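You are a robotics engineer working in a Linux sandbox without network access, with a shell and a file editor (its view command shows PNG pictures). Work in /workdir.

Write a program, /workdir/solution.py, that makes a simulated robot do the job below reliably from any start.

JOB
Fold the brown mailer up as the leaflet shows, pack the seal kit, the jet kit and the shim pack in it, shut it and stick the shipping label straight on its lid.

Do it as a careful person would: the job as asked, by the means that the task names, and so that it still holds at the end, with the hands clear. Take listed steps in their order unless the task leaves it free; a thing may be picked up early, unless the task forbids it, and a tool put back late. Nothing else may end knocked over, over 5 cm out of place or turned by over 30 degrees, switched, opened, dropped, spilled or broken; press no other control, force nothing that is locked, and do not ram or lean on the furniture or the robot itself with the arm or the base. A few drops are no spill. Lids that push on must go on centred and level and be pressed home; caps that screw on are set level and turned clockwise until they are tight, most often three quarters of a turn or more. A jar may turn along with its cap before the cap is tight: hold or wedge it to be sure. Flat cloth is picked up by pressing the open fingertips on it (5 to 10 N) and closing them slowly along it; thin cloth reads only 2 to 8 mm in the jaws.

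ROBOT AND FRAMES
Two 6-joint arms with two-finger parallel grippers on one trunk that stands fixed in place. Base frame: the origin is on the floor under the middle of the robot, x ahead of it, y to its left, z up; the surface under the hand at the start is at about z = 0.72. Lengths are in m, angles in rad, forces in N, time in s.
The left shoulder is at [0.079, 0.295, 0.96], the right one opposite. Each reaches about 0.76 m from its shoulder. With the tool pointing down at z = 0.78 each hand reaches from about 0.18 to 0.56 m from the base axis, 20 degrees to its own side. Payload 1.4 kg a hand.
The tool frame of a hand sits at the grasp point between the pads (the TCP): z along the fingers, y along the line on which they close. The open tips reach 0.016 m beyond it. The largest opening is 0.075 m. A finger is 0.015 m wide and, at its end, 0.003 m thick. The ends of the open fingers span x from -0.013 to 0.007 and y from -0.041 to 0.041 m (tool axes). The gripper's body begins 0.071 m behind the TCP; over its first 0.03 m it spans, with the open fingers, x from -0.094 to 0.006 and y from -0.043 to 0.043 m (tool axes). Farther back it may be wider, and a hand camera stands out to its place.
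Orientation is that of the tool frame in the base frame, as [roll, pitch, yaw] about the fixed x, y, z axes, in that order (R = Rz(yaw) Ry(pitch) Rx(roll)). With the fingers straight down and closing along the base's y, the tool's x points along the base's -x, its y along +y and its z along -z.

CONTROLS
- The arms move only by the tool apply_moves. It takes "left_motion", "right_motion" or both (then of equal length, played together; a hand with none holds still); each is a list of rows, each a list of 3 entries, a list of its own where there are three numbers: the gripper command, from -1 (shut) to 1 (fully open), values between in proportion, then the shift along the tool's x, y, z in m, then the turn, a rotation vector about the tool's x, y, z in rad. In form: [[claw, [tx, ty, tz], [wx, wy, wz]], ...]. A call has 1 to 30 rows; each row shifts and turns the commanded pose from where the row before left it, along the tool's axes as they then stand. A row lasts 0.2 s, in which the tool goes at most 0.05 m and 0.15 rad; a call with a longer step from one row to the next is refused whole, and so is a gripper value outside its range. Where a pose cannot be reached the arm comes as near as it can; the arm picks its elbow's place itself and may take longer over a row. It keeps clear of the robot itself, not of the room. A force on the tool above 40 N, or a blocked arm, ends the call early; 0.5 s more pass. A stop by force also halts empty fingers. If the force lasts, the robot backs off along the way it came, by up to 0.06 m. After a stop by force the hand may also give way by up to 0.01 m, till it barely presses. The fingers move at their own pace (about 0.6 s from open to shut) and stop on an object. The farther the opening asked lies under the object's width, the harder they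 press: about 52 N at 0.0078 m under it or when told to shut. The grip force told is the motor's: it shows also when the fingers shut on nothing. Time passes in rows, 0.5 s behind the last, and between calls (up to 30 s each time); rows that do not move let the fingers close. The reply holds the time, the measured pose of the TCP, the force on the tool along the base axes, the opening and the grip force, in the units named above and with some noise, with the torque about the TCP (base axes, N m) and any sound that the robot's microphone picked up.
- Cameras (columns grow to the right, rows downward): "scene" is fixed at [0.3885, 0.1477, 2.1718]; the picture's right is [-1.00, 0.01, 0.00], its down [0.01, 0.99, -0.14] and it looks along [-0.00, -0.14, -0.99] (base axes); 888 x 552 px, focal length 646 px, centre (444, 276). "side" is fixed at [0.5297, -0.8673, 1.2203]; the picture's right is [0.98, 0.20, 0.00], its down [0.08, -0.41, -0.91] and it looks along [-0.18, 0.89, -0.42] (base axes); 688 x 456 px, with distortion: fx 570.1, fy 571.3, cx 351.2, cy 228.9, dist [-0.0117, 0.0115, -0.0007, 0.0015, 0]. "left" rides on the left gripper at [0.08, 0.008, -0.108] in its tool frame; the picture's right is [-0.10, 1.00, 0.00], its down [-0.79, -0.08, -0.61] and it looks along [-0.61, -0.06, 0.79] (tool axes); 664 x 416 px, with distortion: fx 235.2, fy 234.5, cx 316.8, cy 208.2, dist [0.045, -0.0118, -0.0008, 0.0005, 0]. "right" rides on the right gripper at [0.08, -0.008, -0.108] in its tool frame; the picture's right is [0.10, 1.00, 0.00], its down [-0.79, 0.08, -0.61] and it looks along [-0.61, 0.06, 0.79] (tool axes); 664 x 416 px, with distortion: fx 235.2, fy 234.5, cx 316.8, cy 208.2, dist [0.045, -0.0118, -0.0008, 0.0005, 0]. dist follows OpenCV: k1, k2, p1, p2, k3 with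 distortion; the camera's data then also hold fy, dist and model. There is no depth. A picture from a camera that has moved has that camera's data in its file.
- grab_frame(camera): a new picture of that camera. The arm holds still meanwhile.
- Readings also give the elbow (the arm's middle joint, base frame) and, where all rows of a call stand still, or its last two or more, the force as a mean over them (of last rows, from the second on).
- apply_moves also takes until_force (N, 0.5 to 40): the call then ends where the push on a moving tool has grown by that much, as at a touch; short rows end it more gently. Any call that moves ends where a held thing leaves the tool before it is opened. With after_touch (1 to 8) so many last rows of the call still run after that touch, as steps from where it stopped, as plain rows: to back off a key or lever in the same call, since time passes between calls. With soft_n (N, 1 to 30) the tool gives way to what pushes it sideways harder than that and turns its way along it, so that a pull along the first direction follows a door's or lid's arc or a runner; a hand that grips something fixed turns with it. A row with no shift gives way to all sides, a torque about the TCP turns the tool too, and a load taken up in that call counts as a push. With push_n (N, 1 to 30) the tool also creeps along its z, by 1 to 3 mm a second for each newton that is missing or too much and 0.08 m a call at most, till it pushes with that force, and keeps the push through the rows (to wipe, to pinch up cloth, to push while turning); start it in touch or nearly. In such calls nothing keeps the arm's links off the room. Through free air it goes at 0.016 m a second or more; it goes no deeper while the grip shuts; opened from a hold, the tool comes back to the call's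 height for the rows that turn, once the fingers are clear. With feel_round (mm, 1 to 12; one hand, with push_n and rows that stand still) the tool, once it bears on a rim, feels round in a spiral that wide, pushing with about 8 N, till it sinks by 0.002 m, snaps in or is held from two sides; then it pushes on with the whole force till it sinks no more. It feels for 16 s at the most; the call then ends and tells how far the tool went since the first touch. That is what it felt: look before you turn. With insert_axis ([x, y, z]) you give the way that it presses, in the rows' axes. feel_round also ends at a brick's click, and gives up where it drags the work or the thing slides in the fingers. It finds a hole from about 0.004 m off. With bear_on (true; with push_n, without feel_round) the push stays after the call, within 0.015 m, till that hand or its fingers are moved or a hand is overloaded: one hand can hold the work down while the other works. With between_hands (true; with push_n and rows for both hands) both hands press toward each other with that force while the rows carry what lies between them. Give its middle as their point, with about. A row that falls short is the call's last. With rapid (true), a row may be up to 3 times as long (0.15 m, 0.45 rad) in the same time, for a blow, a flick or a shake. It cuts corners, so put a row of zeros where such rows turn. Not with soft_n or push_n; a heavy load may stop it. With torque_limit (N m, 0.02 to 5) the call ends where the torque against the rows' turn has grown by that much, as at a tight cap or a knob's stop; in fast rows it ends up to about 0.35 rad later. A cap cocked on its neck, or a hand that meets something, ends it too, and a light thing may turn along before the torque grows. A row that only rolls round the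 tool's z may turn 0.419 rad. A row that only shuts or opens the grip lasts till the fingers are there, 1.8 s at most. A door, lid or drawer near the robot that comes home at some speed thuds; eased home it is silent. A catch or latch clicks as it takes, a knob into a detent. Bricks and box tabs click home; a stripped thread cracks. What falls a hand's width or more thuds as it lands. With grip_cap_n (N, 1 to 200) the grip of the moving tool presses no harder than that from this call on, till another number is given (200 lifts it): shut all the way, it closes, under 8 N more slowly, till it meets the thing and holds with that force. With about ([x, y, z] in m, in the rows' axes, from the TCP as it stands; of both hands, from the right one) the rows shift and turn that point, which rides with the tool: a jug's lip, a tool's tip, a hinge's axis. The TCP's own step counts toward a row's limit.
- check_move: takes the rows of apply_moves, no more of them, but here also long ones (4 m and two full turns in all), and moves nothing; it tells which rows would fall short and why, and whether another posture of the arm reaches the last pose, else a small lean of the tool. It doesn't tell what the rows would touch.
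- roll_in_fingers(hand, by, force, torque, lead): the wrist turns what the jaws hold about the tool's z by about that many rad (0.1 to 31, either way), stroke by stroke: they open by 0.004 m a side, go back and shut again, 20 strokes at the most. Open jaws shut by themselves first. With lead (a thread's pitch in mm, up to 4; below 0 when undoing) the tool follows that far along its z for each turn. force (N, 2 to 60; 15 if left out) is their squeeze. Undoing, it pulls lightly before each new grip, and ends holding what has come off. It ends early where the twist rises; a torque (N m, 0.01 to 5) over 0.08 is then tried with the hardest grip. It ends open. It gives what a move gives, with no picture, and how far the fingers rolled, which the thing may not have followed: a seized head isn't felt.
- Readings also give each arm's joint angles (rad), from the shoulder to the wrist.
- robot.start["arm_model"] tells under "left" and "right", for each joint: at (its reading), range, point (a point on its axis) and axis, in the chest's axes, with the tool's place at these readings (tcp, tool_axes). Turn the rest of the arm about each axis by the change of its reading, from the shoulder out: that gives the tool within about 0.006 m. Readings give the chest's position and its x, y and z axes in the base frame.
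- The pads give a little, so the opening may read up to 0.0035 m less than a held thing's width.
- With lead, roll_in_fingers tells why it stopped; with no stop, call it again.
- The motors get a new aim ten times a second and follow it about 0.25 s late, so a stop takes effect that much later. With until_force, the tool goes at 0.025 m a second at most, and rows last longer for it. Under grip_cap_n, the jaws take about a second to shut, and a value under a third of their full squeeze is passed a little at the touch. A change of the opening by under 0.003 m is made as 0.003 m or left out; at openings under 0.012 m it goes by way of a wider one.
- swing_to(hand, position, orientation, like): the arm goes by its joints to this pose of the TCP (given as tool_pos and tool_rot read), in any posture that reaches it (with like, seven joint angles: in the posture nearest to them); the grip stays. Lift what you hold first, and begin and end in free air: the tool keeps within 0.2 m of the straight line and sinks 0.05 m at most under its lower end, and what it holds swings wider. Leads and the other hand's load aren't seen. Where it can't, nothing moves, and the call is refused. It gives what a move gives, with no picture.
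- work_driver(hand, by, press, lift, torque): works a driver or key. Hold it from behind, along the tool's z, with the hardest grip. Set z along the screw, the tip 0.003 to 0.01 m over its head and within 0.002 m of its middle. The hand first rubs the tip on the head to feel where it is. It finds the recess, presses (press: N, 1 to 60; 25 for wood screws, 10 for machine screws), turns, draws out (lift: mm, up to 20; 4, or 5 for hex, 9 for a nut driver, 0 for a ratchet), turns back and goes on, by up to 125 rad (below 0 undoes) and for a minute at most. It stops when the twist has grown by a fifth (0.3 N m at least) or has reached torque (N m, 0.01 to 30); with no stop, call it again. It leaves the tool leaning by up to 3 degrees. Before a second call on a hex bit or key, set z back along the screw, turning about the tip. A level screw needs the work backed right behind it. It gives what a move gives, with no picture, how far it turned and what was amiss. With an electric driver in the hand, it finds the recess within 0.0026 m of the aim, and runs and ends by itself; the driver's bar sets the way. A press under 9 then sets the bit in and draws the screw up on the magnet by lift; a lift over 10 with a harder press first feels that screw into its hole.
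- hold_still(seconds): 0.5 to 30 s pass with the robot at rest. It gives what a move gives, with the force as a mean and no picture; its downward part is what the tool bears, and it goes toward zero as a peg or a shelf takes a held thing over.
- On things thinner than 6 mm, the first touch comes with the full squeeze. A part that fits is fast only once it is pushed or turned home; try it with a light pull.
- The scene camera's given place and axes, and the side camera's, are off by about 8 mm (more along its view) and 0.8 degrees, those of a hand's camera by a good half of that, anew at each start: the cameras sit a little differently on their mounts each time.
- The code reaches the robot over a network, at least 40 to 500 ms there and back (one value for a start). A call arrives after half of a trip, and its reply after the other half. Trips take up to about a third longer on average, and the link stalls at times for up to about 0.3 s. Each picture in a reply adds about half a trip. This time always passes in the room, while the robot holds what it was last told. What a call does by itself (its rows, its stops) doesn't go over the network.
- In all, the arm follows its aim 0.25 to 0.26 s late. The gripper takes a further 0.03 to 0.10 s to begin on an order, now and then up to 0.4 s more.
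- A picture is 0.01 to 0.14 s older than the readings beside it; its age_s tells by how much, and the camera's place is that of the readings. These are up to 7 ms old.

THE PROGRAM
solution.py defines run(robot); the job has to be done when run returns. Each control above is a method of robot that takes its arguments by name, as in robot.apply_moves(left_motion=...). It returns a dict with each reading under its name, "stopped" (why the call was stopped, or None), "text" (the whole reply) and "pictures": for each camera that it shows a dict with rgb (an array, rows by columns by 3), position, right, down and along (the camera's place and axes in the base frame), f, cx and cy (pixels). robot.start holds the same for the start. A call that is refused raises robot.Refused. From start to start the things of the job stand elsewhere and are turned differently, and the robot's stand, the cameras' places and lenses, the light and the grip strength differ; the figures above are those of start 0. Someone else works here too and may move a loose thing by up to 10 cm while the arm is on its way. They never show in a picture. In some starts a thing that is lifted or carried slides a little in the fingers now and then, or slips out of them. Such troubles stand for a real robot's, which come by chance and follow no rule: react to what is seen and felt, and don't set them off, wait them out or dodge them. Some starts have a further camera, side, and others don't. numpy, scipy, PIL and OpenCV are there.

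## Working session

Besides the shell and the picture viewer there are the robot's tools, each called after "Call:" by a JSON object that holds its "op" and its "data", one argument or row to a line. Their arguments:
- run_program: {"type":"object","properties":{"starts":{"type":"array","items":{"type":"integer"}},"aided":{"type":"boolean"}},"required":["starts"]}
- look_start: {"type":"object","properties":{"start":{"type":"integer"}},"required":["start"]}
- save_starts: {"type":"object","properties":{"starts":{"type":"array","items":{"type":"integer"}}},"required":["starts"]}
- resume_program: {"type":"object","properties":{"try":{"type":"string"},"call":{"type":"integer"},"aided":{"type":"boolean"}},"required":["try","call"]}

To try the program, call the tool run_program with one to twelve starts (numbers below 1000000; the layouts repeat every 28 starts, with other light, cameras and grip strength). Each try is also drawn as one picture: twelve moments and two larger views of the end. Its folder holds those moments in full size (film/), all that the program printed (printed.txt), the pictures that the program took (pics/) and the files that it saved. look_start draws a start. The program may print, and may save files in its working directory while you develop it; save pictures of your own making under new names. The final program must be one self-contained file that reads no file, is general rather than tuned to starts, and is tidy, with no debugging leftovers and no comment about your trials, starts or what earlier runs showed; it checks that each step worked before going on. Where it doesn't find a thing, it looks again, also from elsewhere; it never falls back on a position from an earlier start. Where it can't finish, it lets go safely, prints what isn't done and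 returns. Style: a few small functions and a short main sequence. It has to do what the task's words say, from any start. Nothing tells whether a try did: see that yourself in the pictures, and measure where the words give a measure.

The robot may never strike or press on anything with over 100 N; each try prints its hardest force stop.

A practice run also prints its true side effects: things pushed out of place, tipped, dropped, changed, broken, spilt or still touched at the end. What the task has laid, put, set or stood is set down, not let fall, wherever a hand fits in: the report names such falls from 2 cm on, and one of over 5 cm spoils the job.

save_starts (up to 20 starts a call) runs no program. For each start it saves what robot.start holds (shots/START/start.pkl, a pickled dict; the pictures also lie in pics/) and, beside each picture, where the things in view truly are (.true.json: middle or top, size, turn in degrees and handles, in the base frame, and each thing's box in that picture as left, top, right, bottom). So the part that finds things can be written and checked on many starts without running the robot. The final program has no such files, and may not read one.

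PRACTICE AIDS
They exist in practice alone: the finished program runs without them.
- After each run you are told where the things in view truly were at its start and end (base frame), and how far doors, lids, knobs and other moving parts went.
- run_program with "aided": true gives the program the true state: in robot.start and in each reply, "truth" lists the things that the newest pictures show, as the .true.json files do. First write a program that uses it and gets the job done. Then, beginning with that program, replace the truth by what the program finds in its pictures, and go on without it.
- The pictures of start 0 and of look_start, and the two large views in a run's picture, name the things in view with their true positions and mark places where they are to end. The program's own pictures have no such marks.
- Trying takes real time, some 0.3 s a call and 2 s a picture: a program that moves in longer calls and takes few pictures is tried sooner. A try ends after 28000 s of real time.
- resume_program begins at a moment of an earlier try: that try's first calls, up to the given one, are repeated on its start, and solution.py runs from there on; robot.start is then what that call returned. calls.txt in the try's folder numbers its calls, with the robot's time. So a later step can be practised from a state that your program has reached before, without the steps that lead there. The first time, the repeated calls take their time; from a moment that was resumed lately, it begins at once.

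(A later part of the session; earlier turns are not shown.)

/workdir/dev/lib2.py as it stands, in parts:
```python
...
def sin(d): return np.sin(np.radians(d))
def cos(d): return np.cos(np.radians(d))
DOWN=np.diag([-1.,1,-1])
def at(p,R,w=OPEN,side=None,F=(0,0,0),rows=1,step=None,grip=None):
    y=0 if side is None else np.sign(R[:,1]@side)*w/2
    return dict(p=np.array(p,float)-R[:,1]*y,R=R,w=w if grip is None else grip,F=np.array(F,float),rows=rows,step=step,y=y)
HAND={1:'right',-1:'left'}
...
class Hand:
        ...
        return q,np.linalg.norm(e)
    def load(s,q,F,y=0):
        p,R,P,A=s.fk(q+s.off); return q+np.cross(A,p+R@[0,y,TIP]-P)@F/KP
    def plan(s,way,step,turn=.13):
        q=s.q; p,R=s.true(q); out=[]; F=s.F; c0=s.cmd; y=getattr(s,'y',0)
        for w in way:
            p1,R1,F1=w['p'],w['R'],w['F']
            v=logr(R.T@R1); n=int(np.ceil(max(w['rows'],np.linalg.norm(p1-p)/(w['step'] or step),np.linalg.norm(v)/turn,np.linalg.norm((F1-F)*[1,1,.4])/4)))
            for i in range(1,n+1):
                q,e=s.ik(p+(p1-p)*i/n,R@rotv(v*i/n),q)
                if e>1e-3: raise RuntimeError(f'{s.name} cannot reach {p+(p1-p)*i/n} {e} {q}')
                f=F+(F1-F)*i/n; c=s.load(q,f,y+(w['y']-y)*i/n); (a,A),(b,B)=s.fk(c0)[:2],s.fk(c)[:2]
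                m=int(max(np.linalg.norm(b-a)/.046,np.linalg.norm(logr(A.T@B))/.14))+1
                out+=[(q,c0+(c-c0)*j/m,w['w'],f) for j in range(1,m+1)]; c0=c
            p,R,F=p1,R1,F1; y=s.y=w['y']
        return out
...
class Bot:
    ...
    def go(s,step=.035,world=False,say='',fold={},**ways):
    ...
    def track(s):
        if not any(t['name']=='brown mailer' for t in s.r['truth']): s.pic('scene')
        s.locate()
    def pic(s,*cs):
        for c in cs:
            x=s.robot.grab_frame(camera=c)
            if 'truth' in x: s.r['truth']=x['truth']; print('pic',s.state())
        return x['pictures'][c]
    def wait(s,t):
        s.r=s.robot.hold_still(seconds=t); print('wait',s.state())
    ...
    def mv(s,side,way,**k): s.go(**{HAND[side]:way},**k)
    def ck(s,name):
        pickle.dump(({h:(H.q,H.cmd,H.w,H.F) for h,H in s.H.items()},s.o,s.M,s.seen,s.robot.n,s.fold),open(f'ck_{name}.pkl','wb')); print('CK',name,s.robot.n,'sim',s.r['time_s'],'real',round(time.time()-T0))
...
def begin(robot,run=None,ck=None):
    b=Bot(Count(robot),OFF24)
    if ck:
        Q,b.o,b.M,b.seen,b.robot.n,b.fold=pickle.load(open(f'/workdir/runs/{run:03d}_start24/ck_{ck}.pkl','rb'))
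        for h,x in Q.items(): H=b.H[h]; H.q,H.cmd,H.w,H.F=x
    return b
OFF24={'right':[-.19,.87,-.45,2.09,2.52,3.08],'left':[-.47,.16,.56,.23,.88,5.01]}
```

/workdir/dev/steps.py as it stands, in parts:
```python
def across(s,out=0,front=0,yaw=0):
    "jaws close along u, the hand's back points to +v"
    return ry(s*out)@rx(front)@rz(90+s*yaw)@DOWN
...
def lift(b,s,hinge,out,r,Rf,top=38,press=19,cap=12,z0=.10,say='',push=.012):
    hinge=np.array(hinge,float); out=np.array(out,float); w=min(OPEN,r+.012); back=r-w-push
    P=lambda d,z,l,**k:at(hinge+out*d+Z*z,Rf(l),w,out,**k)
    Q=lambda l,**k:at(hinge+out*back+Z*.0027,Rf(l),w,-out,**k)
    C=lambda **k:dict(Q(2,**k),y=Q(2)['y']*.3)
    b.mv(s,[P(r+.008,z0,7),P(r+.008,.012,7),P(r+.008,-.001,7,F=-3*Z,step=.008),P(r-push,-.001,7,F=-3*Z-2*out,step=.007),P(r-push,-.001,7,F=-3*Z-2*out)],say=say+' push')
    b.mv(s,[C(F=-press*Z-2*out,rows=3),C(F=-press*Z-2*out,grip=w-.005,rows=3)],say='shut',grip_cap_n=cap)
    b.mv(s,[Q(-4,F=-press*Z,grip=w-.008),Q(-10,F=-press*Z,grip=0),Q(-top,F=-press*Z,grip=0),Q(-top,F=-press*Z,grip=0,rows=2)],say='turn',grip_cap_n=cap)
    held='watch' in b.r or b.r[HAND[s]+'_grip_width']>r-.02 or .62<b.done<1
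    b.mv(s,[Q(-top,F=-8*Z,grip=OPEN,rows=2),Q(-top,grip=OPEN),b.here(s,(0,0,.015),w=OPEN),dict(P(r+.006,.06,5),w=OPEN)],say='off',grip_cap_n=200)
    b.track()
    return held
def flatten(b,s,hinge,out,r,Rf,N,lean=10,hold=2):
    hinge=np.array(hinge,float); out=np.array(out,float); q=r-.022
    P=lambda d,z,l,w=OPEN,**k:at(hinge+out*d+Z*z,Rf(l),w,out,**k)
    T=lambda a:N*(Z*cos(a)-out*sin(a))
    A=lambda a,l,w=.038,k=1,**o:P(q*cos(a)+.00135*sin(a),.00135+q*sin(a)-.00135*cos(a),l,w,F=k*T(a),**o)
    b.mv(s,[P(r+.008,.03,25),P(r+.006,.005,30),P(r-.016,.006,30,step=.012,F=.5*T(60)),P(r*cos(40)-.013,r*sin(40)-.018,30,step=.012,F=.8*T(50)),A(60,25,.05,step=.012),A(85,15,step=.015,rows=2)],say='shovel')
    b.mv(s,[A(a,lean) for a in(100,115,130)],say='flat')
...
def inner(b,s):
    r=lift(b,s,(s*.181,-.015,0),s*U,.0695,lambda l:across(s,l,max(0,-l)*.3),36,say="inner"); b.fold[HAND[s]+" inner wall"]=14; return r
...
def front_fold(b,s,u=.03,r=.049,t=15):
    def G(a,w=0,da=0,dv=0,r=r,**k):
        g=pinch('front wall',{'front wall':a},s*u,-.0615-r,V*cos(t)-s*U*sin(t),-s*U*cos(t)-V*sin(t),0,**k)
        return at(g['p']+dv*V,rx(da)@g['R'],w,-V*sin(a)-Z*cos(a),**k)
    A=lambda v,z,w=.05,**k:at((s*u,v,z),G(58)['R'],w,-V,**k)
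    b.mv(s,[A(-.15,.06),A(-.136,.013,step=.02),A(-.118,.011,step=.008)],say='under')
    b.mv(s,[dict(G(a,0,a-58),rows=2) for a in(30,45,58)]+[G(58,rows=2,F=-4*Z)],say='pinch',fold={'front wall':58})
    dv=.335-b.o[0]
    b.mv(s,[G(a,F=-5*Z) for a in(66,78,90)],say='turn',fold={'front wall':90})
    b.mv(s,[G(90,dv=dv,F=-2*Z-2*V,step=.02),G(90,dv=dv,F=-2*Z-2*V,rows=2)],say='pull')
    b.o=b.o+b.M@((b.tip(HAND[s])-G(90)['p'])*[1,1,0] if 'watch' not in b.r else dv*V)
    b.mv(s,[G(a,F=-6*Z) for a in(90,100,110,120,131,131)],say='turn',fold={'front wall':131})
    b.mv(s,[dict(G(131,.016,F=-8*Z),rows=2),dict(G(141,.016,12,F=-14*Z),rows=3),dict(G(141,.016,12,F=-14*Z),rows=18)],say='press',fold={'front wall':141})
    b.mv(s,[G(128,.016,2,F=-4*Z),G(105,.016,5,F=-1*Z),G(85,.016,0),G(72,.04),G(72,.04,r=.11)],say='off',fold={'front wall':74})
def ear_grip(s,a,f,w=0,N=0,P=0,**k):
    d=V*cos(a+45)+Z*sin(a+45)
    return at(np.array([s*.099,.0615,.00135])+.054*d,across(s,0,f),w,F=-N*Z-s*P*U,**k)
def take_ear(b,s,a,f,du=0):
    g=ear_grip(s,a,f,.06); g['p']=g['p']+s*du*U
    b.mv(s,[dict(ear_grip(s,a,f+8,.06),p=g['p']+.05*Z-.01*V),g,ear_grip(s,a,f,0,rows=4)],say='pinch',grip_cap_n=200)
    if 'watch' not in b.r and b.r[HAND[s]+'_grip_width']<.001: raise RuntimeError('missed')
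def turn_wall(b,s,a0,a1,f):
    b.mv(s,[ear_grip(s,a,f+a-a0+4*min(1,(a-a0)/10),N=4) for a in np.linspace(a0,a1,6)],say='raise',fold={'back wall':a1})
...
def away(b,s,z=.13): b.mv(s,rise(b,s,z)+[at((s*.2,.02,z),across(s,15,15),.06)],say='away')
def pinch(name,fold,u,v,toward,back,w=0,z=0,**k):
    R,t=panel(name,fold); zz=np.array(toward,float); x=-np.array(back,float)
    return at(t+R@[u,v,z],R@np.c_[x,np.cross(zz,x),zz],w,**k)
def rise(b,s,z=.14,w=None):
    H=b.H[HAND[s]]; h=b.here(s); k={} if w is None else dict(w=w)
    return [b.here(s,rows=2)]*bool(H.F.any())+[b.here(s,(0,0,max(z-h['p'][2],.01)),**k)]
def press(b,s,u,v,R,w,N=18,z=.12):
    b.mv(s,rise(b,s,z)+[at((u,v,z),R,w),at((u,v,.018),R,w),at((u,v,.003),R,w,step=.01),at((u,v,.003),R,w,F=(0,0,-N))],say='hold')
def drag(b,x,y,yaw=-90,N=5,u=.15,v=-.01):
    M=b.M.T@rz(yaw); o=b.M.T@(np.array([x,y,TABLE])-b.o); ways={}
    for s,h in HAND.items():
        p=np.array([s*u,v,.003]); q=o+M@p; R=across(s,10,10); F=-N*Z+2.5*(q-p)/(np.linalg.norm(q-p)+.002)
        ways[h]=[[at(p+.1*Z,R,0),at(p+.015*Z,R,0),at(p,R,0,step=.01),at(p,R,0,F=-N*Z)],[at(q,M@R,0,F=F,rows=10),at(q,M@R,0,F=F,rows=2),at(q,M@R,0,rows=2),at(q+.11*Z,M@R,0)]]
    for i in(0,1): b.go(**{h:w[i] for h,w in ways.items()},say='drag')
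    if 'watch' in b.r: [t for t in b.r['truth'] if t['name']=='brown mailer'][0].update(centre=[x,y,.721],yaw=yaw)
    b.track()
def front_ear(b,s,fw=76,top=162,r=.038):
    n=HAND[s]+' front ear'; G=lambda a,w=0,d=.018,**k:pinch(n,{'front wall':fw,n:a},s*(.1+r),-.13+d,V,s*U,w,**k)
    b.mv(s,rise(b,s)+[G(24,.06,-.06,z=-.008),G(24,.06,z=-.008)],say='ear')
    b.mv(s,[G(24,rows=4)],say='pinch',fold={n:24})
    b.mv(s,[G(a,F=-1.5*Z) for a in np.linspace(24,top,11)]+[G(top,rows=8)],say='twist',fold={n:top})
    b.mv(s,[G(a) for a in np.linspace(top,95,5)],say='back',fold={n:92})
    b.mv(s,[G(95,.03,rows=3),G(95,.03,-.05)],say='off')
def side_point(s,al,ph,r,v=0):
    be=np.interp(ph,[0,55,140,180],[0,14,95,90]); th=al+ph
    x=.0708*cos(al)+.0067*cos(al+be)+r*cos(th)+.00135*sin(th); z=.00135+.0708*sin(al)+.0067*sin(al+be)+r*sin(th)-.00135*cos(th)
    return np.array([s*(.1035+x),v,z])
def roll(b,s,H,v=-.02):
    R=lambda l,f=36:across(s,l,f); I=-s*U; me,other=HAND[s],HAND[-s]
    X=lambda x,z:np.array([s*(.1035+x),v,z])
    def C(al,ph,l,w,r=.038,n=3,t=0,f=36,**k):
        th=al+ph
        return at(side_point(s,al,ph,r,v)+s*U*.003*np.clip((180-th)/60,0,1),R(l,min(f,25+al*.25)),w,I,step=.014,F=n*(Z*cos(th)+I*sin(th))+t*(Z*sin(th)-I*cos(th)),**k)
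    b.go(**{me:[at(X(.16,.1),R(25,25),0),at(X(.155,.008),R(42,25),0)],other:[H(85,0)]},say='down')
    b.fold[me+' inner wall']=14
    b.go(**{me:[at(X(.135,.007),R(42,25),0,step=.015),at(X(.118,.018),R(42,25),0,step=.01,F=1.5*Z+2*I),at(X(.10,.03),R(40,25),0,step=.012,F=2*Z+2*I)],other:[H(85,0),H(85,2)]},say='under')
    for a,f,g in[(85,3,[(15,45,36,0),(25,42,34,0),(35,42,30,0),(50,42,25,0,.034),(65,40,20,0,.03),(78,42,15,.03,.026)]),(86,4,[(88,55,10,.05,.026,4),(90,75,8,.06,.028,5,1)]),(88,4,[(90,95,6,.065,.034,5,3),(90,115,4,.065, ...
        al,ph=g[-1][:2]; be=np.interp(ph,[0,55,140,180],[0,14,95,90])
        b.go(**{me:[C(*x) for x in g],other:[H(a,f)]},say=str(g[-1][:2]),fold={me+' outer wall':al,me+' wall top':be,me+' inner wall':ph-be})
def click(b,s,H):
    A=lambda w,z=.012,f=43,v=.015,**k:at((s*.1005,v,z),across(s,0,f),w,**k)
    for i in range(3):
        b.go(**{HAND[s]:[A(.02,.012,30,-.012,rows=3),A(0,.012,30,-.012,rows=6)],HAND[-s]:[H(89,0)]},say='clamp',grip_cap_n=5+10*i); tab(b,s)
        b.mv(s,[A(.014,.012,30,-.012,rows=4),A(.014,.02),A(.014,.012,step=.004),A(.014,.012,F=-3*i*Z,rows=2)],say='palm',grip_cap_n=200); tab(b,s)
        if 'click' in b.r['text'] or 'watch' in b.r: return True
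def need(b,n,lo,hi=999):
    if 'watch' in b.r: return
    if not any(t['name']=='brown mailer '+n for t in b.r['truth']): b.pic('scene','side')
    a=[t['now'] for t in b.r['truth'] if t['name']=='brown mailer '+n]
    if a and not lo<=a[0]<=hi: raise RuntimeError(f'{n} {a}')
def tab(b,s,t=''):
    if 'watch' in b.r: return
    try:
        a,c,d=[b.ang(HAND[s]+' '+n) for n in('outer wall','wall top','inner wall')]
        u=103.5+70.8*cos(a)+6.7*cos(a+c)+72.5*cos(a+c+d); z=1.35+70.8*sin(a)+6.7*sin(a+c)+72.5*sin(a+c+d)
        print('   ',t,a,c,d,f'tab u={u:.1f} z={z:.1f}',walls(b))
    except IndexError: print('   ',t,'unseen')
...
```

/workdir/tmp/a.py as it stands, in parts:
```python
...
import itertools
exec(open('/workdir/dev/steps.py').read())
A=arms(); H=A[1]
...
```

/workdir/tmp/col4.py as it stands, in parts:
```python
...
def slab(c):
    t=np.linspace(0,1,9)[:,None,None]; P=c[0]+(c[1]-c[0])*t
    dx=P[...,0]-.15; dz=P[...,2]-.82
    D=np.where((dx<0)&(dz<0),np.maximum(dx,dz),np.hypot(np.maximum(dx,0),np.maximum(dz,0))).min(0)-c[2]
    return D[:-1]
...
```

```bash
cd /workdir; python3 - <<'E'
import re
s=open('dev/steps.py').read()
a=s.index("    b.mv(s,[dict(G(131,.016,F=-8*Z),rows=2)"); e=s.index("def ear_grip")
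s=s[:a]+'''    b.track()
    b.mv(s,[dict(G(131,.014,F=-8*Z),rows=2),dict(G(141,.014,12,r=.062,F=-12*Z),rows=3),dict(G(141,.014,12,r=.062,F=-12*Z),rows=2)],say='press',fold={'front wall':141})
    for N,a in((20,146),(27,151),(33,155)):
        b.mv(s,[dict(G(a,.014,a-129,r=.062,F=-N*Z),rows=2)]*2,say='press%d'%N,fold={'front wall':a})
    b.wait(15)
    b.mv(s,[G(141,.014,12,r=.062,F=-10*Z),G(128,.016,2,r=.058,F=-4*Z),G(105,.016,5,F=-1*Z),G(85,.016,0),G(78,.04),G(78,.04,r=.11)],say='off',fold={'front wall':80})
    b.wait(10)
'''+s[e:]
open('dev/steps.py','w').write(s)
E
dev/mk <<'E'
def run(robot):
    b=begin(robot,48,'c')
    front_fold(b,1,r=.052); b.ck('d')
E
grep -n "CK c" runs/048_start24/printed.txt
```

```text
under r/11 fing:fw=4@10
pinch r/8 fing:fw=5@7
turn r/6 fing:fw=5@3
turn r/10 fing:fw=5@3
press r/7 fing:fw=-1@0
press20 r/4 wrist:lid=0@1 wrist:tf=1@1
press27 r/4 wrist:lid=-5@1 wrist:tf=-4@1
press33 r/4 wrist:lid=-9@1 wrist:tf=-8@1
off r/14 wrist:lid=1@1 wrist:tf=1@1
mock time 48 calls 10
12:CK c 47 sim 129.3 real 62
```

Call:
{"op": "resume_program", "data": {
  "try": "048_start24",
  "call": 47,
  "aided": true
}}

```text
start 24: the program ran to its end; ended at 178 s after 12 calls; force stops 0; side effects: none; picture: runs/054_start24/film.png
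truly, at the start (base frame, m): brown mailer middle [0.377, -0.019, 0.721], turned -99.0 degrees; seal kit middle [0.435, 0.419, 0.74], turned -98.0 degrees; brown mailer inside top [0.381, -0.02, 0.723], turned -99.0 degrees; jet kit middle [0.593, 0.397, 0.74], turned -98.0 degrees; shim pack middle [0.514, 0.408, 0.74], turned -98.0 degrees; shipping label middle [0.529, -0.328, 0.795], turned -68.0 degrees; label feeder middle [0.564, -0.314, 0.757], turned -68.0 degrees; brown mailer right inner wall middle [0.344, -0.233, 0.721], turned to 0.0 degrees (shut 90.0, open 0.0); brown mailer right wall top middle [0.35, -0.195, 0.721], turned to 0.0 degrees (shut 90.0, open 0.0); brown mailer right outer wall middle [0.356, -0.157, 0.721], turned to 0.0 degrees (shut 90.0, open 0.0); brown mailer right back ear middle [0.452, -0.16, 0.721], turned to 0.0 degrees (shut 90.0, open 0.0); brown mailer right lid wing middle [0.55, -0.166, 0.721], turned to 0.0 degrees (shut 90.0, open 0.0); brown mailer right front ear middle [0.263, -0.131, 0.721], turned to -0.0 degrees (shut 90.0, open 0.0); parts order board middle [0.512, 0.398, 0.734], turned 172.0 degrees; brown mailer left inner wall middle [0.41, 0.194, 0.721], turned to 0.0 degrees (shut 90.0, open 0.0)
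truly, at the end (base frame, m): brown mailer middle [0.363, 0.005, 0.722], turned -89.0 degrees; seal kit middle [0.435, 0.419, 0.74], turned -98.0 degrees; brown mailer inside top [0.367, 0.005, 0.723], turned -89.0 degrees; jet kit middle [0.593, 0.397, 0.74], turned -98.0 degrees; shim pack middle [0.514, 0.408, 0.74], turned -98.0 degrees; shipping label middle [0.529, -0.328, 0.795], turned -68.0 degrees; brown mailer front wall middle [0.3, 0.004, 0.757], turned to 88.9 degrees (shut 90.0, open 0.0); brown mailer right front ear middle [0.285, -0.118, 0.755], turned to -40.8 degrees (shut 90.0, open 0.0); brown mailer left lid wing middle [0.529, 0.127, 0.797], turned to 0.1 degrees (shut 90.0, open 0.0); brown mailer left back ear middle [0.433, 0.106, 0.764], turned to 90.8 degrees (shut 90.0, open 0.0); brown mailer left wall top middle [0.359, 0.183, 0.722], turned to 0.1 degrees (shut 90.0, open 0.0); brown mailer left inner wall middle [0.358, 0.221, 0.722], turned to -0.1 degrees (shut 90.0, open 0.0); brown mailer left outer wall middle [0.359, 0.144, 0.721], turned to -0.0 degrees (shut 90.0, open 0.0); brown mailer right outer wall middle [0.366, -0.134, 0.721], turned to -0.0 degrees (shut 90.0, open 0.0); brown mailer left front ear middle [0.28, 0.124, 0.755], turned to -40.8 degrees (shut 90.0, open 0.0); brown mailer right back ear middle [0.438, -0.093, 0.764], turned to 89.4 degrees (shut 90.0, open 0.0)
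truly, parts that move: brown mailer right inner wall turns from 90 (shut) to 0 (open) degrees: 0 at the start, 0 to 0 on the way, 0 at the end; brown mailer right wall top turns from 90 (shut) to 0 (open) degrees: 0 at the start, 0 to 0.1 on the way, 0.1 at the end; brown mailer right outer wall turns from 90 (shut) to 0 (open) degrees: 0 at the start, 0 to 0.4 on the way, -0 at the end; brown mailer right back ear turns from 90 (shut) to 0 (open) degrees: 0 at the start, 0 to 89.4 on the way, 89.4 at the end; brown mailer right lid wing turns from 90 (shut) to 0 (open) degrees: 0 at the start, 0 to 0 on the way, 0 at the end; brown mailer right front ear turns from 90 (shut) to 0 (open) degrees: -0 at the start, -74.2 to -0 on the way, -40.8 at the end; brown mailer left inner wall turns from 90 (shut) to 0 (open) degrees: 0 at the start, -0.1 to 0 on the way, -0.1 at the end; brown mailer front wall turns from 90 (shut) to 0 (open) degrees: 20.3 at the start, 20.3 to 160 on the way, 88.9 at the end
under r 31,-100,25 e 1,-3,0 F -0,-2,1 w50 M0,3,2/0/0
pinch r 26,-85,50 e -4,4,5 F -2,1,3 w3 M-3,12,6/0/4 F=51
turn r 28,-61,51 e -2,1,-2 F 3,-4,3 w3 M-2,10,2/0/0 F=87
pull r 29,-182,53 e -1,1,-1 F -0,2,2 w3 M1,-110,1/0/0 B=35
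turn r 32,-25,40 e 2,3,-1 F 5,-6,7 w3 M0,11,1/1/0 F=129
press r 31,-14,23 e 1,-6,-13 F 1,-5,7 w14 M-2,17,1/1/0 F=136 rfe=-2 lfe=-2
press20 r 31,-12,19 e 1,-7,-13 F 2,-5,14 w14 M-2,17,1/1/0 F=140 rfe=-6 lfe=-6
press27 r 31,-10,15 e 1,-8,-12 F 1,-5,21 w15 M-2,17,1/1/0 F=144 rfe=-14 lfe=-14
press33 r 31,-7,11 e 1,-8,-12 F 1,-7,29 w15 M-2,17,1/1/0 F=147 rfe=-23 lfe=-23
wait M-2,17,1/1/0 F=160 rfe=-74 lfe=-74
off r 32,-67,112 e 2,-2,-1 F -3,3,-2 w40 M-1,16,2/0/0 F=89 rfe=-41 lfe=-41
wait M-1,16,2/0/0
CK d 59 sim 177.7 real 135
```

```bash
cd /workdir
python3 - <<'E'
s=open('dev/steps.py').read()
a=s.index("def front_ear("); e=s.index("def side_point")
s=s[:a]+'''def front_ear(b,s,fw=87,top=165,r=.038):
    n=HAND[s]+' front ear'; G=lambda a,w=0,d=.018,r=r,**k:pinch(n,{'front wall':fw,n:a},s*(.1+r),-.13+d,V,s*U,w,**k)
    b.fold[n]=-41
    b.mv(s,rise(b,s)+[G(20,OPEN,-.06,.014,z=-.024),G(20,OPEN,r=.014,z=-.024)],say='ear')
    b.mv(s,[G(20,.06,z=-.004),G(24,rows=4)],say='pinch',fold={n:24})
    b.mv(s,[G(a,F=-1.5*Z) for a in np.linspace(24,top,11)]+[G(top,rows=8)],say='twist',fold={n:top})
    b.mv(s,[G(a) for a in np.linspace(top,95,5)]+[G(95,.03,rows=3),G(95,.03,-.05)],say='off',fold={n:92})
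'''+s[e:]
open('dev/steps.py','w').write(s)
E
dev/mk <<'E'
def run(robot):
    b=begin(robot,54,'d'); b.fold.update({'front wall':89,'back wall':35})
    if 'watch' in b.r: [t for t in b.r['truth'] if t['name']=='brown mailer'][0].update(centre=[.363,.005,.721],yaw=-89)
    for s in(1,-1):
        away(b,s); b.track(); press(b,-s,-s*.165,.0,across(-s,0,10),.04,12)
        front_ear(b,s); away(b,s); away(b,-s)
    b.pic('scene'); b.ck('e')
    for s in(1,-1): inner(b,s) or inner(b,s); away(b,s)
    drag(b,.405,0,u=.14); b.ck('f'); s=1
    take_ear(b,-s,35,-6); turn_wall(b,-s,35,82,-6); b.track(); b.ck('g')
    H=lambda a,p:ear_grip(-s,a,a-38,N=4,P=p,rows=3)
    roll(b,s,H); b.pic('right'); need(b,'right inner wall',60); b.ck('h')
    click(b,s,H); b.pic('right','side'); b.ck('i')
E
```

```text
turn r/9 wrist:rfe=1@6
off r/10 fing:rbe=-1@1 wrist:rfe=1@1
off l/10 fing:lbe=-1@1
pinch l/9 fing:lbe=1@6
raise l/11 fing:lbe=0@2
down l/7 fing:lbe=1@0
under l/7 fing:lbe=1@0
(78, 42) r/11 fing:riw=2@2
(78, 42) l/11 fing:lbe=1@0
(90, 75) l/3 fing:lbe=1@0 fing:lfe=4@2
(90, 115) l/3 fing:lfe=1@2 fing:lbe=1@0
(90, 145) l/3 fing:lfe=0@2 fing:lbe=2@0
(90, 172) r/3 fing:fw=2@2 fing:riw=3@0 fing:row=2@2 fing:rwt=2@2
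(90, 172) l/3 fing:lfe=0@0 fing:lbe=2@0
clamp r/9 fing:fw=4@0 fing:row=0@4 fing:rwt=-1@4 fing:riw=-1@2 fing:rfe=-1@4 fing:rbe=4@4
clamp l/9 fing:lfe=0@0 fing:lbe=2@0
palm r/11 fing:rfe=3@0 fing:rbe=2@4 fing:row=3@0 fing:rwt=2@0 fing:riw=-1@0 body:row=2@8 body:rwt=-1@8 body:riw=2@8 wrist:fw=-3@8 wrist:row=0@8 wrist:rwt=-2@8 wrist:riw=-2@8 body:rfe=0@8 wrist:rfe=1@8
mock time 112 calls 39
```

Call:
{"op": "resume_program", "data": {
  "try": "054_start24",
  "call": 59,
  "aided": true
}}

```text
start 24: the program ran to its end; ended at 303 s after 49 calls; force stops 0; side effects: post box left back ear is still touched; post box right front ear is still touched; picture: runs/055_start24/film.png
truly, at the start (base frame, m): brown mailer middle [0.377, -0.019, 0.721], turned -99.0 degrees; seal kit middle [0.435, 0.419, 0.74], turned -98.0 degrees; brown mailer inside top [0.381, -0.02, 0.723], turned -99.0 degrees; jet kit middle [0.593, 0.397, 0.74], turned -98.0 degrees; shim pack middle [0.514, 0.408, 0.74], turned -98.0 degrees; shipping label middle [0.529, -0.328, 0.795], turned -68.0 degrees; label feeder middle [0.564, -0.314, 0.757], turned -68.0 degrees; brown mailer right inner wall middle [0.344, -0.233, 0.721], turned to 0.0 degrees (shut 90.0, open 0.0); brown mailer right wall top middle [0.35, -0.195, 0.721], turned to 0.0 degrees (shut 90.0, open 0.0); brown mailer right outer wall middle [0.356, -0.157, 0.721], turned to 0.0 degrees (shut 90.0, open 0.0); brown mailer right back ear middle [0.452, -0.16, 0.721], turned to 0.0 degrees (shut 90.0, open 0.0); brown mailer right lid wing middle [0.55, -0.166, 0.721], turned to 0.0 degrees (shut 90.0, open 0.0); brown mailer right front ear middle [0.263, -0.131, 0.721], turned to -0.0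 degrees (shut 90.0, open 0.0); parts order board middle [0.512, 0.398, 0.734], turned 172.0 degrees; brown mailer left inner wall middle [0.41, 0.194, 0.721], turned to 0.0 degrees (shut 90.0, open 0.0)
truly, at the end (base frame, m): brown mailer middle [0.398, -0.005, 0.721], turned -91.0 degrees; seal kit middle [0.435, 0.419, 0.74], turned -98.0 degrees; brown mailer inside top [0.402, -0.005, 0.723], turned -91.0 degrees; jet kit middle [0.593, 0.397, 0.74], turned -98.0 degrees; shim pack middle [0.514, 0.408, 0.74], turned -98.0 degrees; shipping label middle [0.529, -0.328, 0.795], turned -68.0 degrees; brown mailer right back ear middle [0.429, -0.104, 0.755], turned to 92.5 degrees (shut 90.0, open 0.0); brown mailer left back ear middle [0.434, 0.093, 0.755], turned to 91.8 degrees (shut 90.0, open 0.0); brown mailer left front ear middle [0.366, 0.096, 0.756], turned to 89.5 degrees (shut 90.0, open 0.0); brown mailer right outer wall middle [0.395, -0.144, 0.722], turned to 0.1 degrees (shut 90.0, open 0.0); brown mailer right front ear middle [0.362, -0.104, 0.756], turned to 90.7 degrees (shut 90.0, open 0.0); brown mailer left outer wall middle [0.401, 0.134, 0.722], turned to 0.4 degrees (shut 90.0, open 0.0); brown mailer right wall top middle [0.395, -0.183, 0.722], turned to -1.5 degrees (shut 90.0, open 0.0); brown mailer left wall top middle [0.402, 0.173, 0.722], turned to 0.1 degrees (shut 90.0, open 0.0); brown mailer left lid wing middle [0.46, 0.112, 0.853], turned to 0.1 degrees (shut 90.0, open 0.0); brown mailer back wall middle [0.459, -0.006, 0.757], turned to 91.6 degrees (shut 90.0, open 0.0)
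truly, parts that move: brown mailer right inner wall turns from 90 (shut) to 0 (open) degrees: 0 at the start, -0.1 to 29.9 on the way, 7.1 at the end; brown mailer right wall top turns from 90 (shut) to 0 (open) degrees: 0 at the start, -1.6 to 8.4 on the way, -1.5 at the end; brown mailer right outer wall turns from 90 (shut) to 0 (open) degrees: 0 at the start, -0.2 to 0.5 on the way, 0.1 at the end; brown mailer right back ear turns from 90 (shut) to 0 (open) degrees: 0 at the start, 0 to 93.5 on the way, 92.5 at the end; brown mailer right lid wing turns from 90 (shut) to 0 (open) degrees: 0 at the start, 0 to 0.1 on the way, 0.1 at the end; brown mailer right front ear turns from 90 (shut) to 0 (open) degrees: -0 at the start, -74.2 to 164.1 on the way, 90.7 at the end; brown mailer left inner wall turns from 90 (shut) to 0 (open) degrees: 0 at the start, -0.1 to 37.9 on the way, 11.5 at the end; brown mailer front wall turns from 90 (shut) to 0 (open) degrees: 20.3 at the start, 20.3 to 160 on the way, 89.2 at the end
l -200,20,130 e 0,-0,-0 F 2,5,0 w60 M-0,-1,1/0/0
away r 199,19,130 e -1,-1,-0 F 0,2,-0 w60 M-0,-1,2/0/0
pic M-0,-1,2/0/0
CK e 76 sim 228.7 real 271
inner push r 198,-16,3 e -3,-1,-0 F 2,-1,3 w75 M-17,2,2/-1/0
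shut r 199,-17,-2 e -2,-2,-4 F 1,-2,14 w74 M-17,2,2/-1/0
turn r 189,-17,21 e -5,-2,-4 F 2,-1,17 w70 M-17,2,2/-1/0 riw=30 rwt=8 rbe=93
off r 219,-17,63 e -1,-2,-0 F 0,-5,0 w75 M-17,2,2/-1/0 riw=9 rwt=0
away r 201,20,130 e 1,-0,-0 F -0,1,1 w60 M0,0,2/0/0
inner push l -197,-16,3 e 4,-1,-1 F -0,1,1 w75 M15,4,2/1/0
shut l -199,-16,-2 e 2,-1,-4 F -2,-1,16 w72 M15,4,2/1/0
turn l -191,-16,21 e 3,-1,-4 F -3,-2,16 w65 M16,4,2/1/0 liw=38
off l -218,-17,61 e 1,-2,-2 F 1,-1,-0 w75 M16,4,2/1/0 liw=12
away l -201,21,130 e -1,1,-0 F 1,4,0 w60 M0,0,2/0/0
drag r 142,-13,2 e 2,-3,-1 F -0,2,2 w0 l -142,-13,1 e -2,-3,-2 F -1,-1,2 w0 M0,0,1/0/0
drag r 147,21,111 e 1,-3,-2 F -0,2,-2 w0 l -135,26,109 e -1,-2,-4 F -0,-0,-2 w0 M6,32,2/0/0
CK f 88 sim 264.1 real 351
pinch l -97,71,55 e 2,-0,0 F 2,2,0 w2 M4,-1,2/0/0
raise l -99,25,45 e 0,-4,0 F 2,-1,6 w2 M5,1,2/1/0 lbe=88 B=85
CK g 90 sim 270.0 real 367
down r 258,-21,9 e -0,-1,1 F -0,-2,2 w0 l -100,23,43 e -1,-4,0 F -2,-2,6 w2 M0,0,2/-1/0 lbe=90 B=87
under r 194,-20,38 e -9,-0,8 F 0,-1,-2 w0 l -97,24,43 e 2,-3,1 F -2,-0,5 w2 M1,-1,1/-1/0 riw=7 rwt=-2
(78, 42) r 115,-26,98 e -10,-6,1 F 1,-0,0 w30 l -92,24,43 e 7,-3,0 F -2,-0,3 w2 M3,-4,2/-3/0 lbe=92
(90, 75) r 104,-39,69 e 1,-19,-14 F 1,-1,-0 w60 l -85,23,43 e 14,-3,1 F -1,-1,2 w2 M8,-11,5/-7/2 lbe=95 low=2
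(90, 115) r 101,-47,37 e 10,-27,-19 F 0,1,2 w65 l -83,21,42 e 16,-3,1 F -1,-0,3 w2 M10,-14,6/-9/2
(90, 145) r 111,-45,13 e 21,-25,-16 F 1,-1,1 w50 l -91,21,40 e 8,-3,-0 F -1,-1,5 w2 M7,-8,4/-6/1 lbe=93 B=91
(90, 172) r 108,-35,8 e 11,-15,-5 F 1,-1,2 w20 l -94,22,40 e 5,-2,0 F -0,-1,5 w2 M5,-5,2/-4/0 lbe=92 lfe=90 F=89
pic M5,-5,2/-4/0
pic M5,-5,2/-4/0
pic M5,-5,2/-4/0
CK h 100 sim 282.0 real 412
clamp r 103,-13,13 e 2,-1,1 F -0,0,0 w3 l -98,22,40 e 1,-2,-0 F -0,-0,6 w3 M1,-4,2/-3/0 rbe=90
     unseen
palm r 100,15,14 e -0,0,2 F 0,0,1 w14 M1,-4,1/-3/0
     unseen
clamp r 101,-14,10 e 0,-2,-2 F -1,2,1 w3 l -97,21,40 e 2,-3,-0 F -0,-0,5 w3 M1,-4,2/-3/0 rfe=93 rbe=94
     unseen
palm r 100,14,12 e -0,-1,0 F -0,2,3 w14 M1,-4,1/-3/0 rfe=91
     unseen
clamp r 102,-14,10 e 1,-2,-2 F -1,2,0 w3 l -98,22,40 e 1,-2,-0 F -0,-0,5 w2 M1,-4,2/-3/0 rbe=92
     unseen
palm r 101,13,11 e 0,-2,-1 F 1,1,4 w14 M1,-4,1/-3/0
     unseen
pic M1,-4,1/-3/0
pic M1,-4,1/-3/0
CK i 108 sim 303.0 real 483
```

```bash
cd /workdir
python3 - <<'E'
s=open('dev/steps.py').read()
s=s.replace("F=n*(Z*cos(th)+I*sin(th))+t*(Z*sin(th)-I*cos(th)),**k)","F=n*(Z*cos(th)+(I+.35*V)*sin(th))+t*(Z*sin(th)-(I+.35*V)*cos(th)),**k)")
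s=s.replace("at(X(.155,.008),R(42,25),0)],other","at(X(.162,.012),R(42,25),0),at(X(.16,.001),R(42,25),0,step=.008,F=-1.5*Z)],other")
s=s.replace("[at(X(.135,.007),R(42,25),0,step=.015),","[at(X(.135,.001),R(42,25),0,step=.012,F=-1.5*Z+I),")
open('dev/steps.py','w').write(s)
E
dev/mk <<'E' | cut -c1-150 | tail -3
def run(robot):
    b=begin(robot,55,'g'); s=1
    H=lambda a,p:ear_grip(-s,a,a-38,N=4,P=p,rows=3)
    roll(b,s,H); b.pic('right'); need(b,'right inner wall',60); b.ck('h')
    click(b,s,H); b.pic('right','side'); b.ck('i')
E
```

```text
clamp l/9 fing:lfe=0@0 fing:lbe=2@0
palm r/11 fing:rfe=3@0 fing:rbe=2@4 fing:row=3@0 fing:rwt=2@0 fing:riw=-1@0 body:row=2@8 body:rwt=-1@8 body:riw=2@8 wrist:fw=-3@8 wrist:row=0@8 wrist:
mock time 22 calls 9
```

Call:
{"op": "resume_program", "data": {
  "try": "055_start24",
  "call": 90,
  "aided": true
}}

```text
start 24: the program ran to its end; ended at 301 s after 16 calls; force stops 0; side effects: post box left back ear is still touched; post box right side is still touched; post box right inner is still touched; post box right roll is still touched; picture: runs/056_start24/film.png
truly, at the start (base frame, m): brown mailer middle [0.377, -0.019, 0.721], turned -99.0 degrees; seal kit middle [0.435, 0.419, 0.74], turned -98.0 degrees; brown mailer inside top [0.381, -0.02, 0.723], turned -99.0 degrees; jet kit middle [0.593, 0.397, 0.74], turned -98.0 degrees; shim pack middle [0.514, 0.408, 0.74], turned -98.0 degrees; shipping label middle [0.529, -0.328, 0.795], turned -68.0 degrees; label feeder middle [0.564, -0.314, 0.757], turned -68.0 degrees; brown mailer right inner wall middle [0.344, -0.233, 0.721], turned to 0.0 degrees (shut 90.0, open 0.0); brown mailer right wall top middle [0.35, -0.195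, 0.721], turned to 0.0 degrees (shut 90.0, open 0.0); brown mailer right outer wall middle [0.356, -0.157, 0.721], turned to 0.0 degrees (shut 90.0, open 0.0); brown mailer right back ear middle [0.452, -0.16, 0.721], turned to 0.0 degrees (shut 90.0, open 0.0); brown mailer right lid wing middle [0.55, -0.166, 0.721], turned to 0.0 degrees (shut 90.0, open 0.0); brown mailer right front ear middle [0.263, -0.131, 0.721], turned to -0.0 degrees (shut 90.0, open 0.0); parts order board middle [0.512, 0.398, 0.734], turned 172.0 degrees; brown mailer left inner wall middle [0.41, 0.194, 0.721], turned to 0.0 degrees (shut 90.0, open 0.0)
truly, at the end (base frame, m): brown mailer middle [0.405, -0.003, 0.721], turned -87.0 degrees; seal kit middle [0.435, 0.419, 0.74], turned -98.0 degrees; brown mailer inside top [0.409, -0.003, 0.723], turned -87.0 degrees; jet kit middle [0.593, 0.397, 0.74], turned -98.0 degrees; shim pack middle [0.514, 0.408, 0.74], turned -98.0 degrees; shipping label middle [0.529, -0.328, 0.795], turned -68.0 degrees; brown mailer right outer wall middle [0.41, -0.107, 0.757], turned to 89.7 degrees (shut 90.0, open 0.0); brown mailer right inner wall middle [0.409, -0.098, 0.76], turned to 105.2 degrees (shut 90.0, open 0.0); brown mailer right back ear middle [0.443, -0.102, 0.755], turned to 89.8 degrees (shut 90.0, open 0.0); brown mailer left back ear middle [0.434, 0.098, 0.755], turned to 89.4 degrees (shut 90.0, open 0.0); brown mailer right wall top middle [0.409, -0.104, 0.794], turned to 70.3 degrees (shut 90.0, open 0.0); brown mailer right front ear middle [0.374, -0.105, 0.757], turned to 89.9 degrees (shut 90.0, open 0.0); brown mailer left front ear middle [0.365, 0.095, 0.757], turned to 90.7 degrees (shut 90.0, open 0.0); brown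 mailer left outer wall middle [0.399, 0.136, 0.722], turned to 0.1 degrees (shut 90.0, open 0.0); brown mailer left wall top middle [0.397, 0.174, 0.722], turned to 0.1 degrees (shut 90.0, open 0.0); brown mailer left lid wing middle [0.46, 0.118, 0.853], turned to 0.1 degrees (shut 90.0, open 0.0)
truly, parts that move: brown mailer right inner wall turns from 90 (shut) to 0 (open) degrees: 0 at the start, -0.1 to 110.1 on the way, 105.2 at the end; brown mailer right wall top turns from 90 (shut) to 0 (open) degrees: 0 at the start, -0.1 to 97.8 on the way, 70.3 at the end; brown mailer right outer wall turns from 90 (shut) to 0 (open) degrees: 0 at the start, -0.2 to 90.4 on the way, 89.7 at the end; brown mailer right back ear turns from 90 (shut) to 0 (open) degrees: 0 at the start, 0 to 93.2 on the way, 89.8 at the end; brown mailer right lid wing turns from 90 (shut) to 0 (open) degrees: 0 at the start, 0 to 0.1 on the way, 0.1 at the end; brown mailer right front ear turns from 90 (shut) to 0 (open) degrees: -0 at the start, -40.8 to 164.1 on the way, 89.9 at the end; brown mailer left inner wall turns from 90 (shut) to 0 (open) degrees: 0 at the start, -0.1 to 37.9 on the way, 11.5 at the end; brown mailer front wall turns from 90 (shut) to 0 (open) degrees: 88.9 at the start, 86.7 to 88.9 on the way, 87.1 at the end
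down r 264,-21,0 e 0,-1,-1 F 1,2,-2 w0 l -100,23,42 e -1,-4,-0 F -1,-1,6 w2 M0,0,1/0/0 lbe=90 B=87
under r 200,-17,37 e -4,3,7 F 4,4,-4 w0 l -106,28,43 e -7,1,-0 F -3,1,4 w2 M-12,0,2/-3/0 riw=28 lbe=95 rwt=13 row=10
(78, 42) r 116,-15,105 e -8,5,8 F 2,-2,1 w30 l -98,27,43 e 1,-0,0 F -5,0,3 w2 M-8,-5,2/-6/0 riw=18 rwt=6 row=83
(90, 75) r 102,-19,84 e -1,1,2 F 4,-4,4 w60 l -95,25,42 e 4,-1,0 F -2,1,3 w2 M-7,-10,1/-8/0 rwt=42 lbe=98 riw=30 row=90
(90, 115) r 87,-29,50 e -4,-9,-5 F 2,-2,4 w65 l -89,22,41 e 10,-3,-0 F -1,1,4 w2 M-3,-16,1/-11/0 rwt=85 riw=37 row=86
(90, 145) r 99,-33,20 e 9,-13,-9 F 0,-0,2 w50 l -93,22,41 e 6,-2,0 F 3,1,3 w2 M-1,-15,2/-10/0 row=89 riw=60 rwt=98 rbe=90
(90, 172) r 98,-27,18 e 1,-7,5 F 1,-3,11 w21 l -95,21,40 e 4,-3,0 F -1,-0,8 w2 M-0,-11,1/-7/0 riw=93 lbe=95 rbe=91 rwt=76
pic M-0,-11,1/-7/0
CK h 98 sim 282.8 real 348
clamp r 101,-14,16 e 1,-2,4 F 1,-2,4 w16 l -98,21,40 e 1,-3,-0 F 1,-0,4 w3 M1,-6,1/-4/0 riw=103 lbe=92 rwt=71
     90.3 70.6 103.0 tab u=89.1 z=2.3 [None, None]
STOP 11 stopped in row 3 (right hand): the held thing left the tool; the comma
palm r 102,-12,17 e 0,0,0 F -0,1,-0 w14 M1,-3,2/-4/1 riw=108 rbe=90
     89.8 69.5 107.5 tab u=93.4 z=2.1 [None, None]
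clamp r 102,-11,13 e 2,1,1 F 2,-1,1 w10 l -99,22,41 e 0,-2,0 F 0,-1,6 w3 M-0,-4,2/-3/0 riw=110
     90.1 69.9 110.1 tab u=97.2 z=1.9 [None, None]
palm r 101,16,20 e 1,1,8 F 2,-3,12 w14 M-0,-1,1/-1/0 lbe=91
     90.0 69.4 109.4 tab u=95.7 z=2.0 [None, None]
clamp r 102,-12,11 e 2,-0,-1 F -1,1,0 w9 l -100,22,41 e -1,-2,0 F -0,-1,5 w2 M-0,-1,2/-1/0
     90.1 70.4 109.7 tab u=97.3 z=1.9 [None, None]
palm r 101,13,18 e 1,-2,6 F 3,-5,16 w14 M-1,3,1/1/0 riw=105
     89.7 70.3 105.2 tab u=91.5 z=2.2 [None, None]
pic M-1,3,1/1/0
pic M-1,3,1/1/0
CK i 106 sim 300.3 real 431
```

```bash
cd /workdir; python3 - <<'E'
s=open('dev/lib2.py').read()
s=s.replace("rows=1,step=None,grip=None):","rows=1,step=None,grip=None,h=0):").replace("step=step,y=y)","step=step,y=y,h=h)")
s=s.replace("def load(s,q,F,y=0):","def load(s,q,F,y=0,h=0):").replace("R@[0,y,TIP]-P","R@[0,y,TIP-h]-P").replace("c=s.load(q,f,y+(w['y']-y)*i/n)","c=s.load(q,f,y+(w['y']-y)*i/n,w['h'])")
open('dev/lib2.py','w').write(s)
E
dev/mk <<'E' | cut -c1-150 | tail -3
def run(robot):
    b=begin(robot,56,'i'); s=1; b.track()
    H=lambda a,p:ear_grip(-s,a,a-38,N=4,P=p,rows=3)
    A=lambda w,N=0,z=.019,f=43,v=.02,**k:at((s*.102,v,z),across(s,-4,f),w,F=-N*Z,h=.08,**k)
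    def show(t): b.pic('right'); b.pic('scene'); tab(b,s,t)
    b.go(right=[A(.018,0,.028,rows=2),A(0,0,.028,rows=6)],left=[H(89,0)],say='clamp',grip_cap_n=12); show('')
    for N in(8,16,24):
        b.mv(s,[A(0,N,rows=3),A(0,N,rows=3)],say=f'press{N}',grip_cap_n=6); show(N)
        if 'click' in b.r['text']: break
    b.ck('j')
    b.mv(s,[A(0,0,rows=2),A(.03,0,rows=3),A(.03,0,.1,v=-.02)],say='off',grip_cap_n=200); show('off')
    b.go(left=[ear_grip(-s,89,51,.03,rows=3)],say='let go'); b.wait(3); show('free'); b.pic('side'); b.ck('k')
E
```

```text
press24 slab (18, 2, 7) of 6
off r/9 fing:rfe=-1@0 fing:rbe=-1@0 fing:row=0@0 fing:rwt=-1@0 fing:riw=-1@0 body:rwt=5@0 wrist:fw=1@0 wrist:rwt=4@0 wrist:riw=4@0
mock time 28 calls 6
```

Call:
{"op": "resume_program", "data": {
  "try": "056_start24",
  "call": 106,
  "aided": true
}}

```text
start 24: the program ran to its end; ended at 319 s after 20 calls; force stops 0; side effects: post box right inner is still touched; picture: runs/057_start24/film.png
truly, at the start (base frame, m): brown mailer middle [0.377, -0.019, 0.721], turned -99.0 degrees; seal kit middle [0.435, 0.419, 0.74], turned -98.0 degrees; brown mailer inside top [0.381, -0.02, 0.723], turned -99.0 degrees; jet kit middle [0.593, 0.397, 0.74], turned -98.0 degrees; shim pack middle [0.514, 0.408, 0.74], turned -98.0 degrees; shipping label middle [0.529, -0.328, 0.795], turned -68.0 degrees; label feeder middle [0.564, -0.314, 0.757], turned -68.0 degrees; brown mailer right inner wall middle [0.344, -0.233, 0.721], turned to 0.0 degrees (shut 90.0, open 0.0); brown mailer right wall top middle [0.35, -0.195, 0.721], turned to 0.0 degrees (shut 90.0, open 0.0); brown mailer right outer wall middle [0.356, -0.157, 0.721], turned to 0.0 degrees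 (shut 90.0, open 0.0); brown mailer right back ear middle [0.452, -0.16, 0.721], turned to 0.0 degrees (shut 90.0, open 0.0); brown mailer right lid wing middle [0.55, -0.166, 0.721], turned to 0.0 degrees (shut 90.0, open 0.0); brown mailer right front ear middle [0.263, -0.131, 0.721], turned to -0.0 degrees (shut 90.0, open 0.0); parts order board middle [0.512, 0.398, 0.734], turned 172.0 degrees; brown mailer left inner wall middle [0.41, 0.194, 0.721], turned to 0.0 degrees (shut 90.0, open 0.0)
truly, at the end (base frame, m): brown mailer middle [0.407, -0.002, 0.722], turned -88.0 degrees; seal kit middle [0.435, 0.419, 0.74], turned -98.0 degrees; brown mailer inside top [0.411, -0.002, 0.723], turned -88.0 degrees; jet kit middle [0.593, 0.397, 0.74], turned -98.0 degrees; shim pack middle [0.514, 0.408, 0.74], turned -98.0 degrees; shipping label middle [0.529, -0.328, 0.795], turned -68.0 degrees; brown mailer right inner wall middle [0.411, -0.113, 0.799], turned to 60.0 degrees (shut 90.0, open 0.0); brown mailer left front ear middle [0.367, 0.096, 0.757], turned to 89.7 degrees (shut 90.0, open 0.0); brown mailer left outer wall middle [0.401, 0.137, 0.721], turned to -0.0 degrees (shut 90.0, open 0.0); brown mailer left back ear middle [0.47, 0.101, 0.765], turned to 89.0 degrees (shut 90.0, open 0.0); brown mailer right wall top middle [0.413, -0.146, 0.783], turned to 43.5 degrees (shut 90.0, open 0.0); brown mailer right front ear middle [0.375, -0.104, 0.757], turned to 89.5 degrees (shut 90.0, open 0.0); brown mailer right outer wall middle [0.412, -0.126, 0.751], turned to 55.0 degrees (shut 90.0, open 0.0); brown mailer left wall top middle [0.399, 0.175, 0.722], turned to 0.0 degrees (shut 90.0, open 0.0); brown mailer right back ear middle [0.479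, -0.101, 0.765], turned to 85.8 degrees (shut 90.0, open 0.0); brown mailer left inner wall middle [0.398, 0.213, 0.729], turned to 11.5 degrees (shut 90.0, open 0.0)
truly, parts that move: brown mailer right inner wall turns from 90 (shut) to 0 (open) degrees: 0 at the start, 0 to 110.8 on the way, 60 at the end; brown mailer right wall top turns from 90 (shut) to 0 (open) degrees: 0 at the start, 0 to 97.8 on the way, 43.5 at the end; brown mailer right outer wall turns from 90 (shut) to 0 (open) degrees: 0 at the start, 0 to 90.4 on the way, 55 at the end; brown mailer right back ear turns from 90 (shut) to 0 (open) degrees: 0 at the start, 0 to 92.1 on the way, 85.8 at the end; brown mailer right lid wing turns from 90 (shut) to 0 (open) degrees: 0 at the start, -1.4 to 0.1 on the way, -1.4 at the end; brown mailer right front ear turns from 90 (shut) to 0 (open) degrees: -0 at the start, -0 to 90.7 on the way, 89.5 at the end; brown mailer left inner wall turns from 90 (shut) to 0 (open) degrees: 0 at the start, 0 to 11.5 on the way, 11.5 at the end; brown mailer left back ear turns from 90 (shut) to 0 (open) degrees: 88 at the start, 88 to 98.4 on the way, 89 at the end
clamp r 103,20,28 e 1,-0,0 F 2,-0,2 w10 l -102,21,39 e -3,-3,-1 F -2,-2,6 w3 M0,2,2/0/0 riw=111
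pic M0,2,2/0/0
pic M0,2,2/0/0
     90.3 69.2 110.8 tab u=97.2 z=2.0 [None, None]
press8 r 103,19,25 e 1,-0,5 F 3,-4,14 w9 M0,2,1/1/0 lbe=89
pic M0,2,1/1/0
pic M0,2,1/1/0
    8 90.3 69.4 110.6 tab u=97.2 z=2.0 [None, None]
press16 r 103,18,22 e 1,-2,3 F 3,-6,18 w9 M0,2,1/1/0
pic M0,2,1/1/0
pic M0,2,1/1/0
    16 90.3 69.7 110.3 tab u=97.2 z=1.9 [None, None]
press24 r 104,16,19 e 2,-4,-0 F 3,-7,26 w10 M0,2,1/1/0 riw=109
pic M0,2,1/1/0
pic M0,2,1/1/0
    24 90.3 71.7 108.4 tab u=97.3 z=1.7 [None, None]
CK j 118 sim 309.8 real 207
off r 101,-19,98 e -1,1,-2 F -1,0,-3 w30 M0,3,1/1/0
pic M0,3,1/1/0
pic M0,3,1/1/0
    off 89.9 69.3 109.4 tab u=95.6 z=2.1 [None, None]
let go l -103,20,34 e -4,-4,-6 F -1,-2,0 w30 M-1,2,1/-1/0 riw=60 rwt=44 row=55 rbe=86
wait M-1,2,1/-1/0
pic M-1,2,1/-1/0
pic M-1,2,2/-1/0
    free 55.0 43.5 60.0 tab u=75.7 z=92.5 [None, None]
pic M-1,2,2/-1/0
CK k 126 sim 318.1 real 238
```

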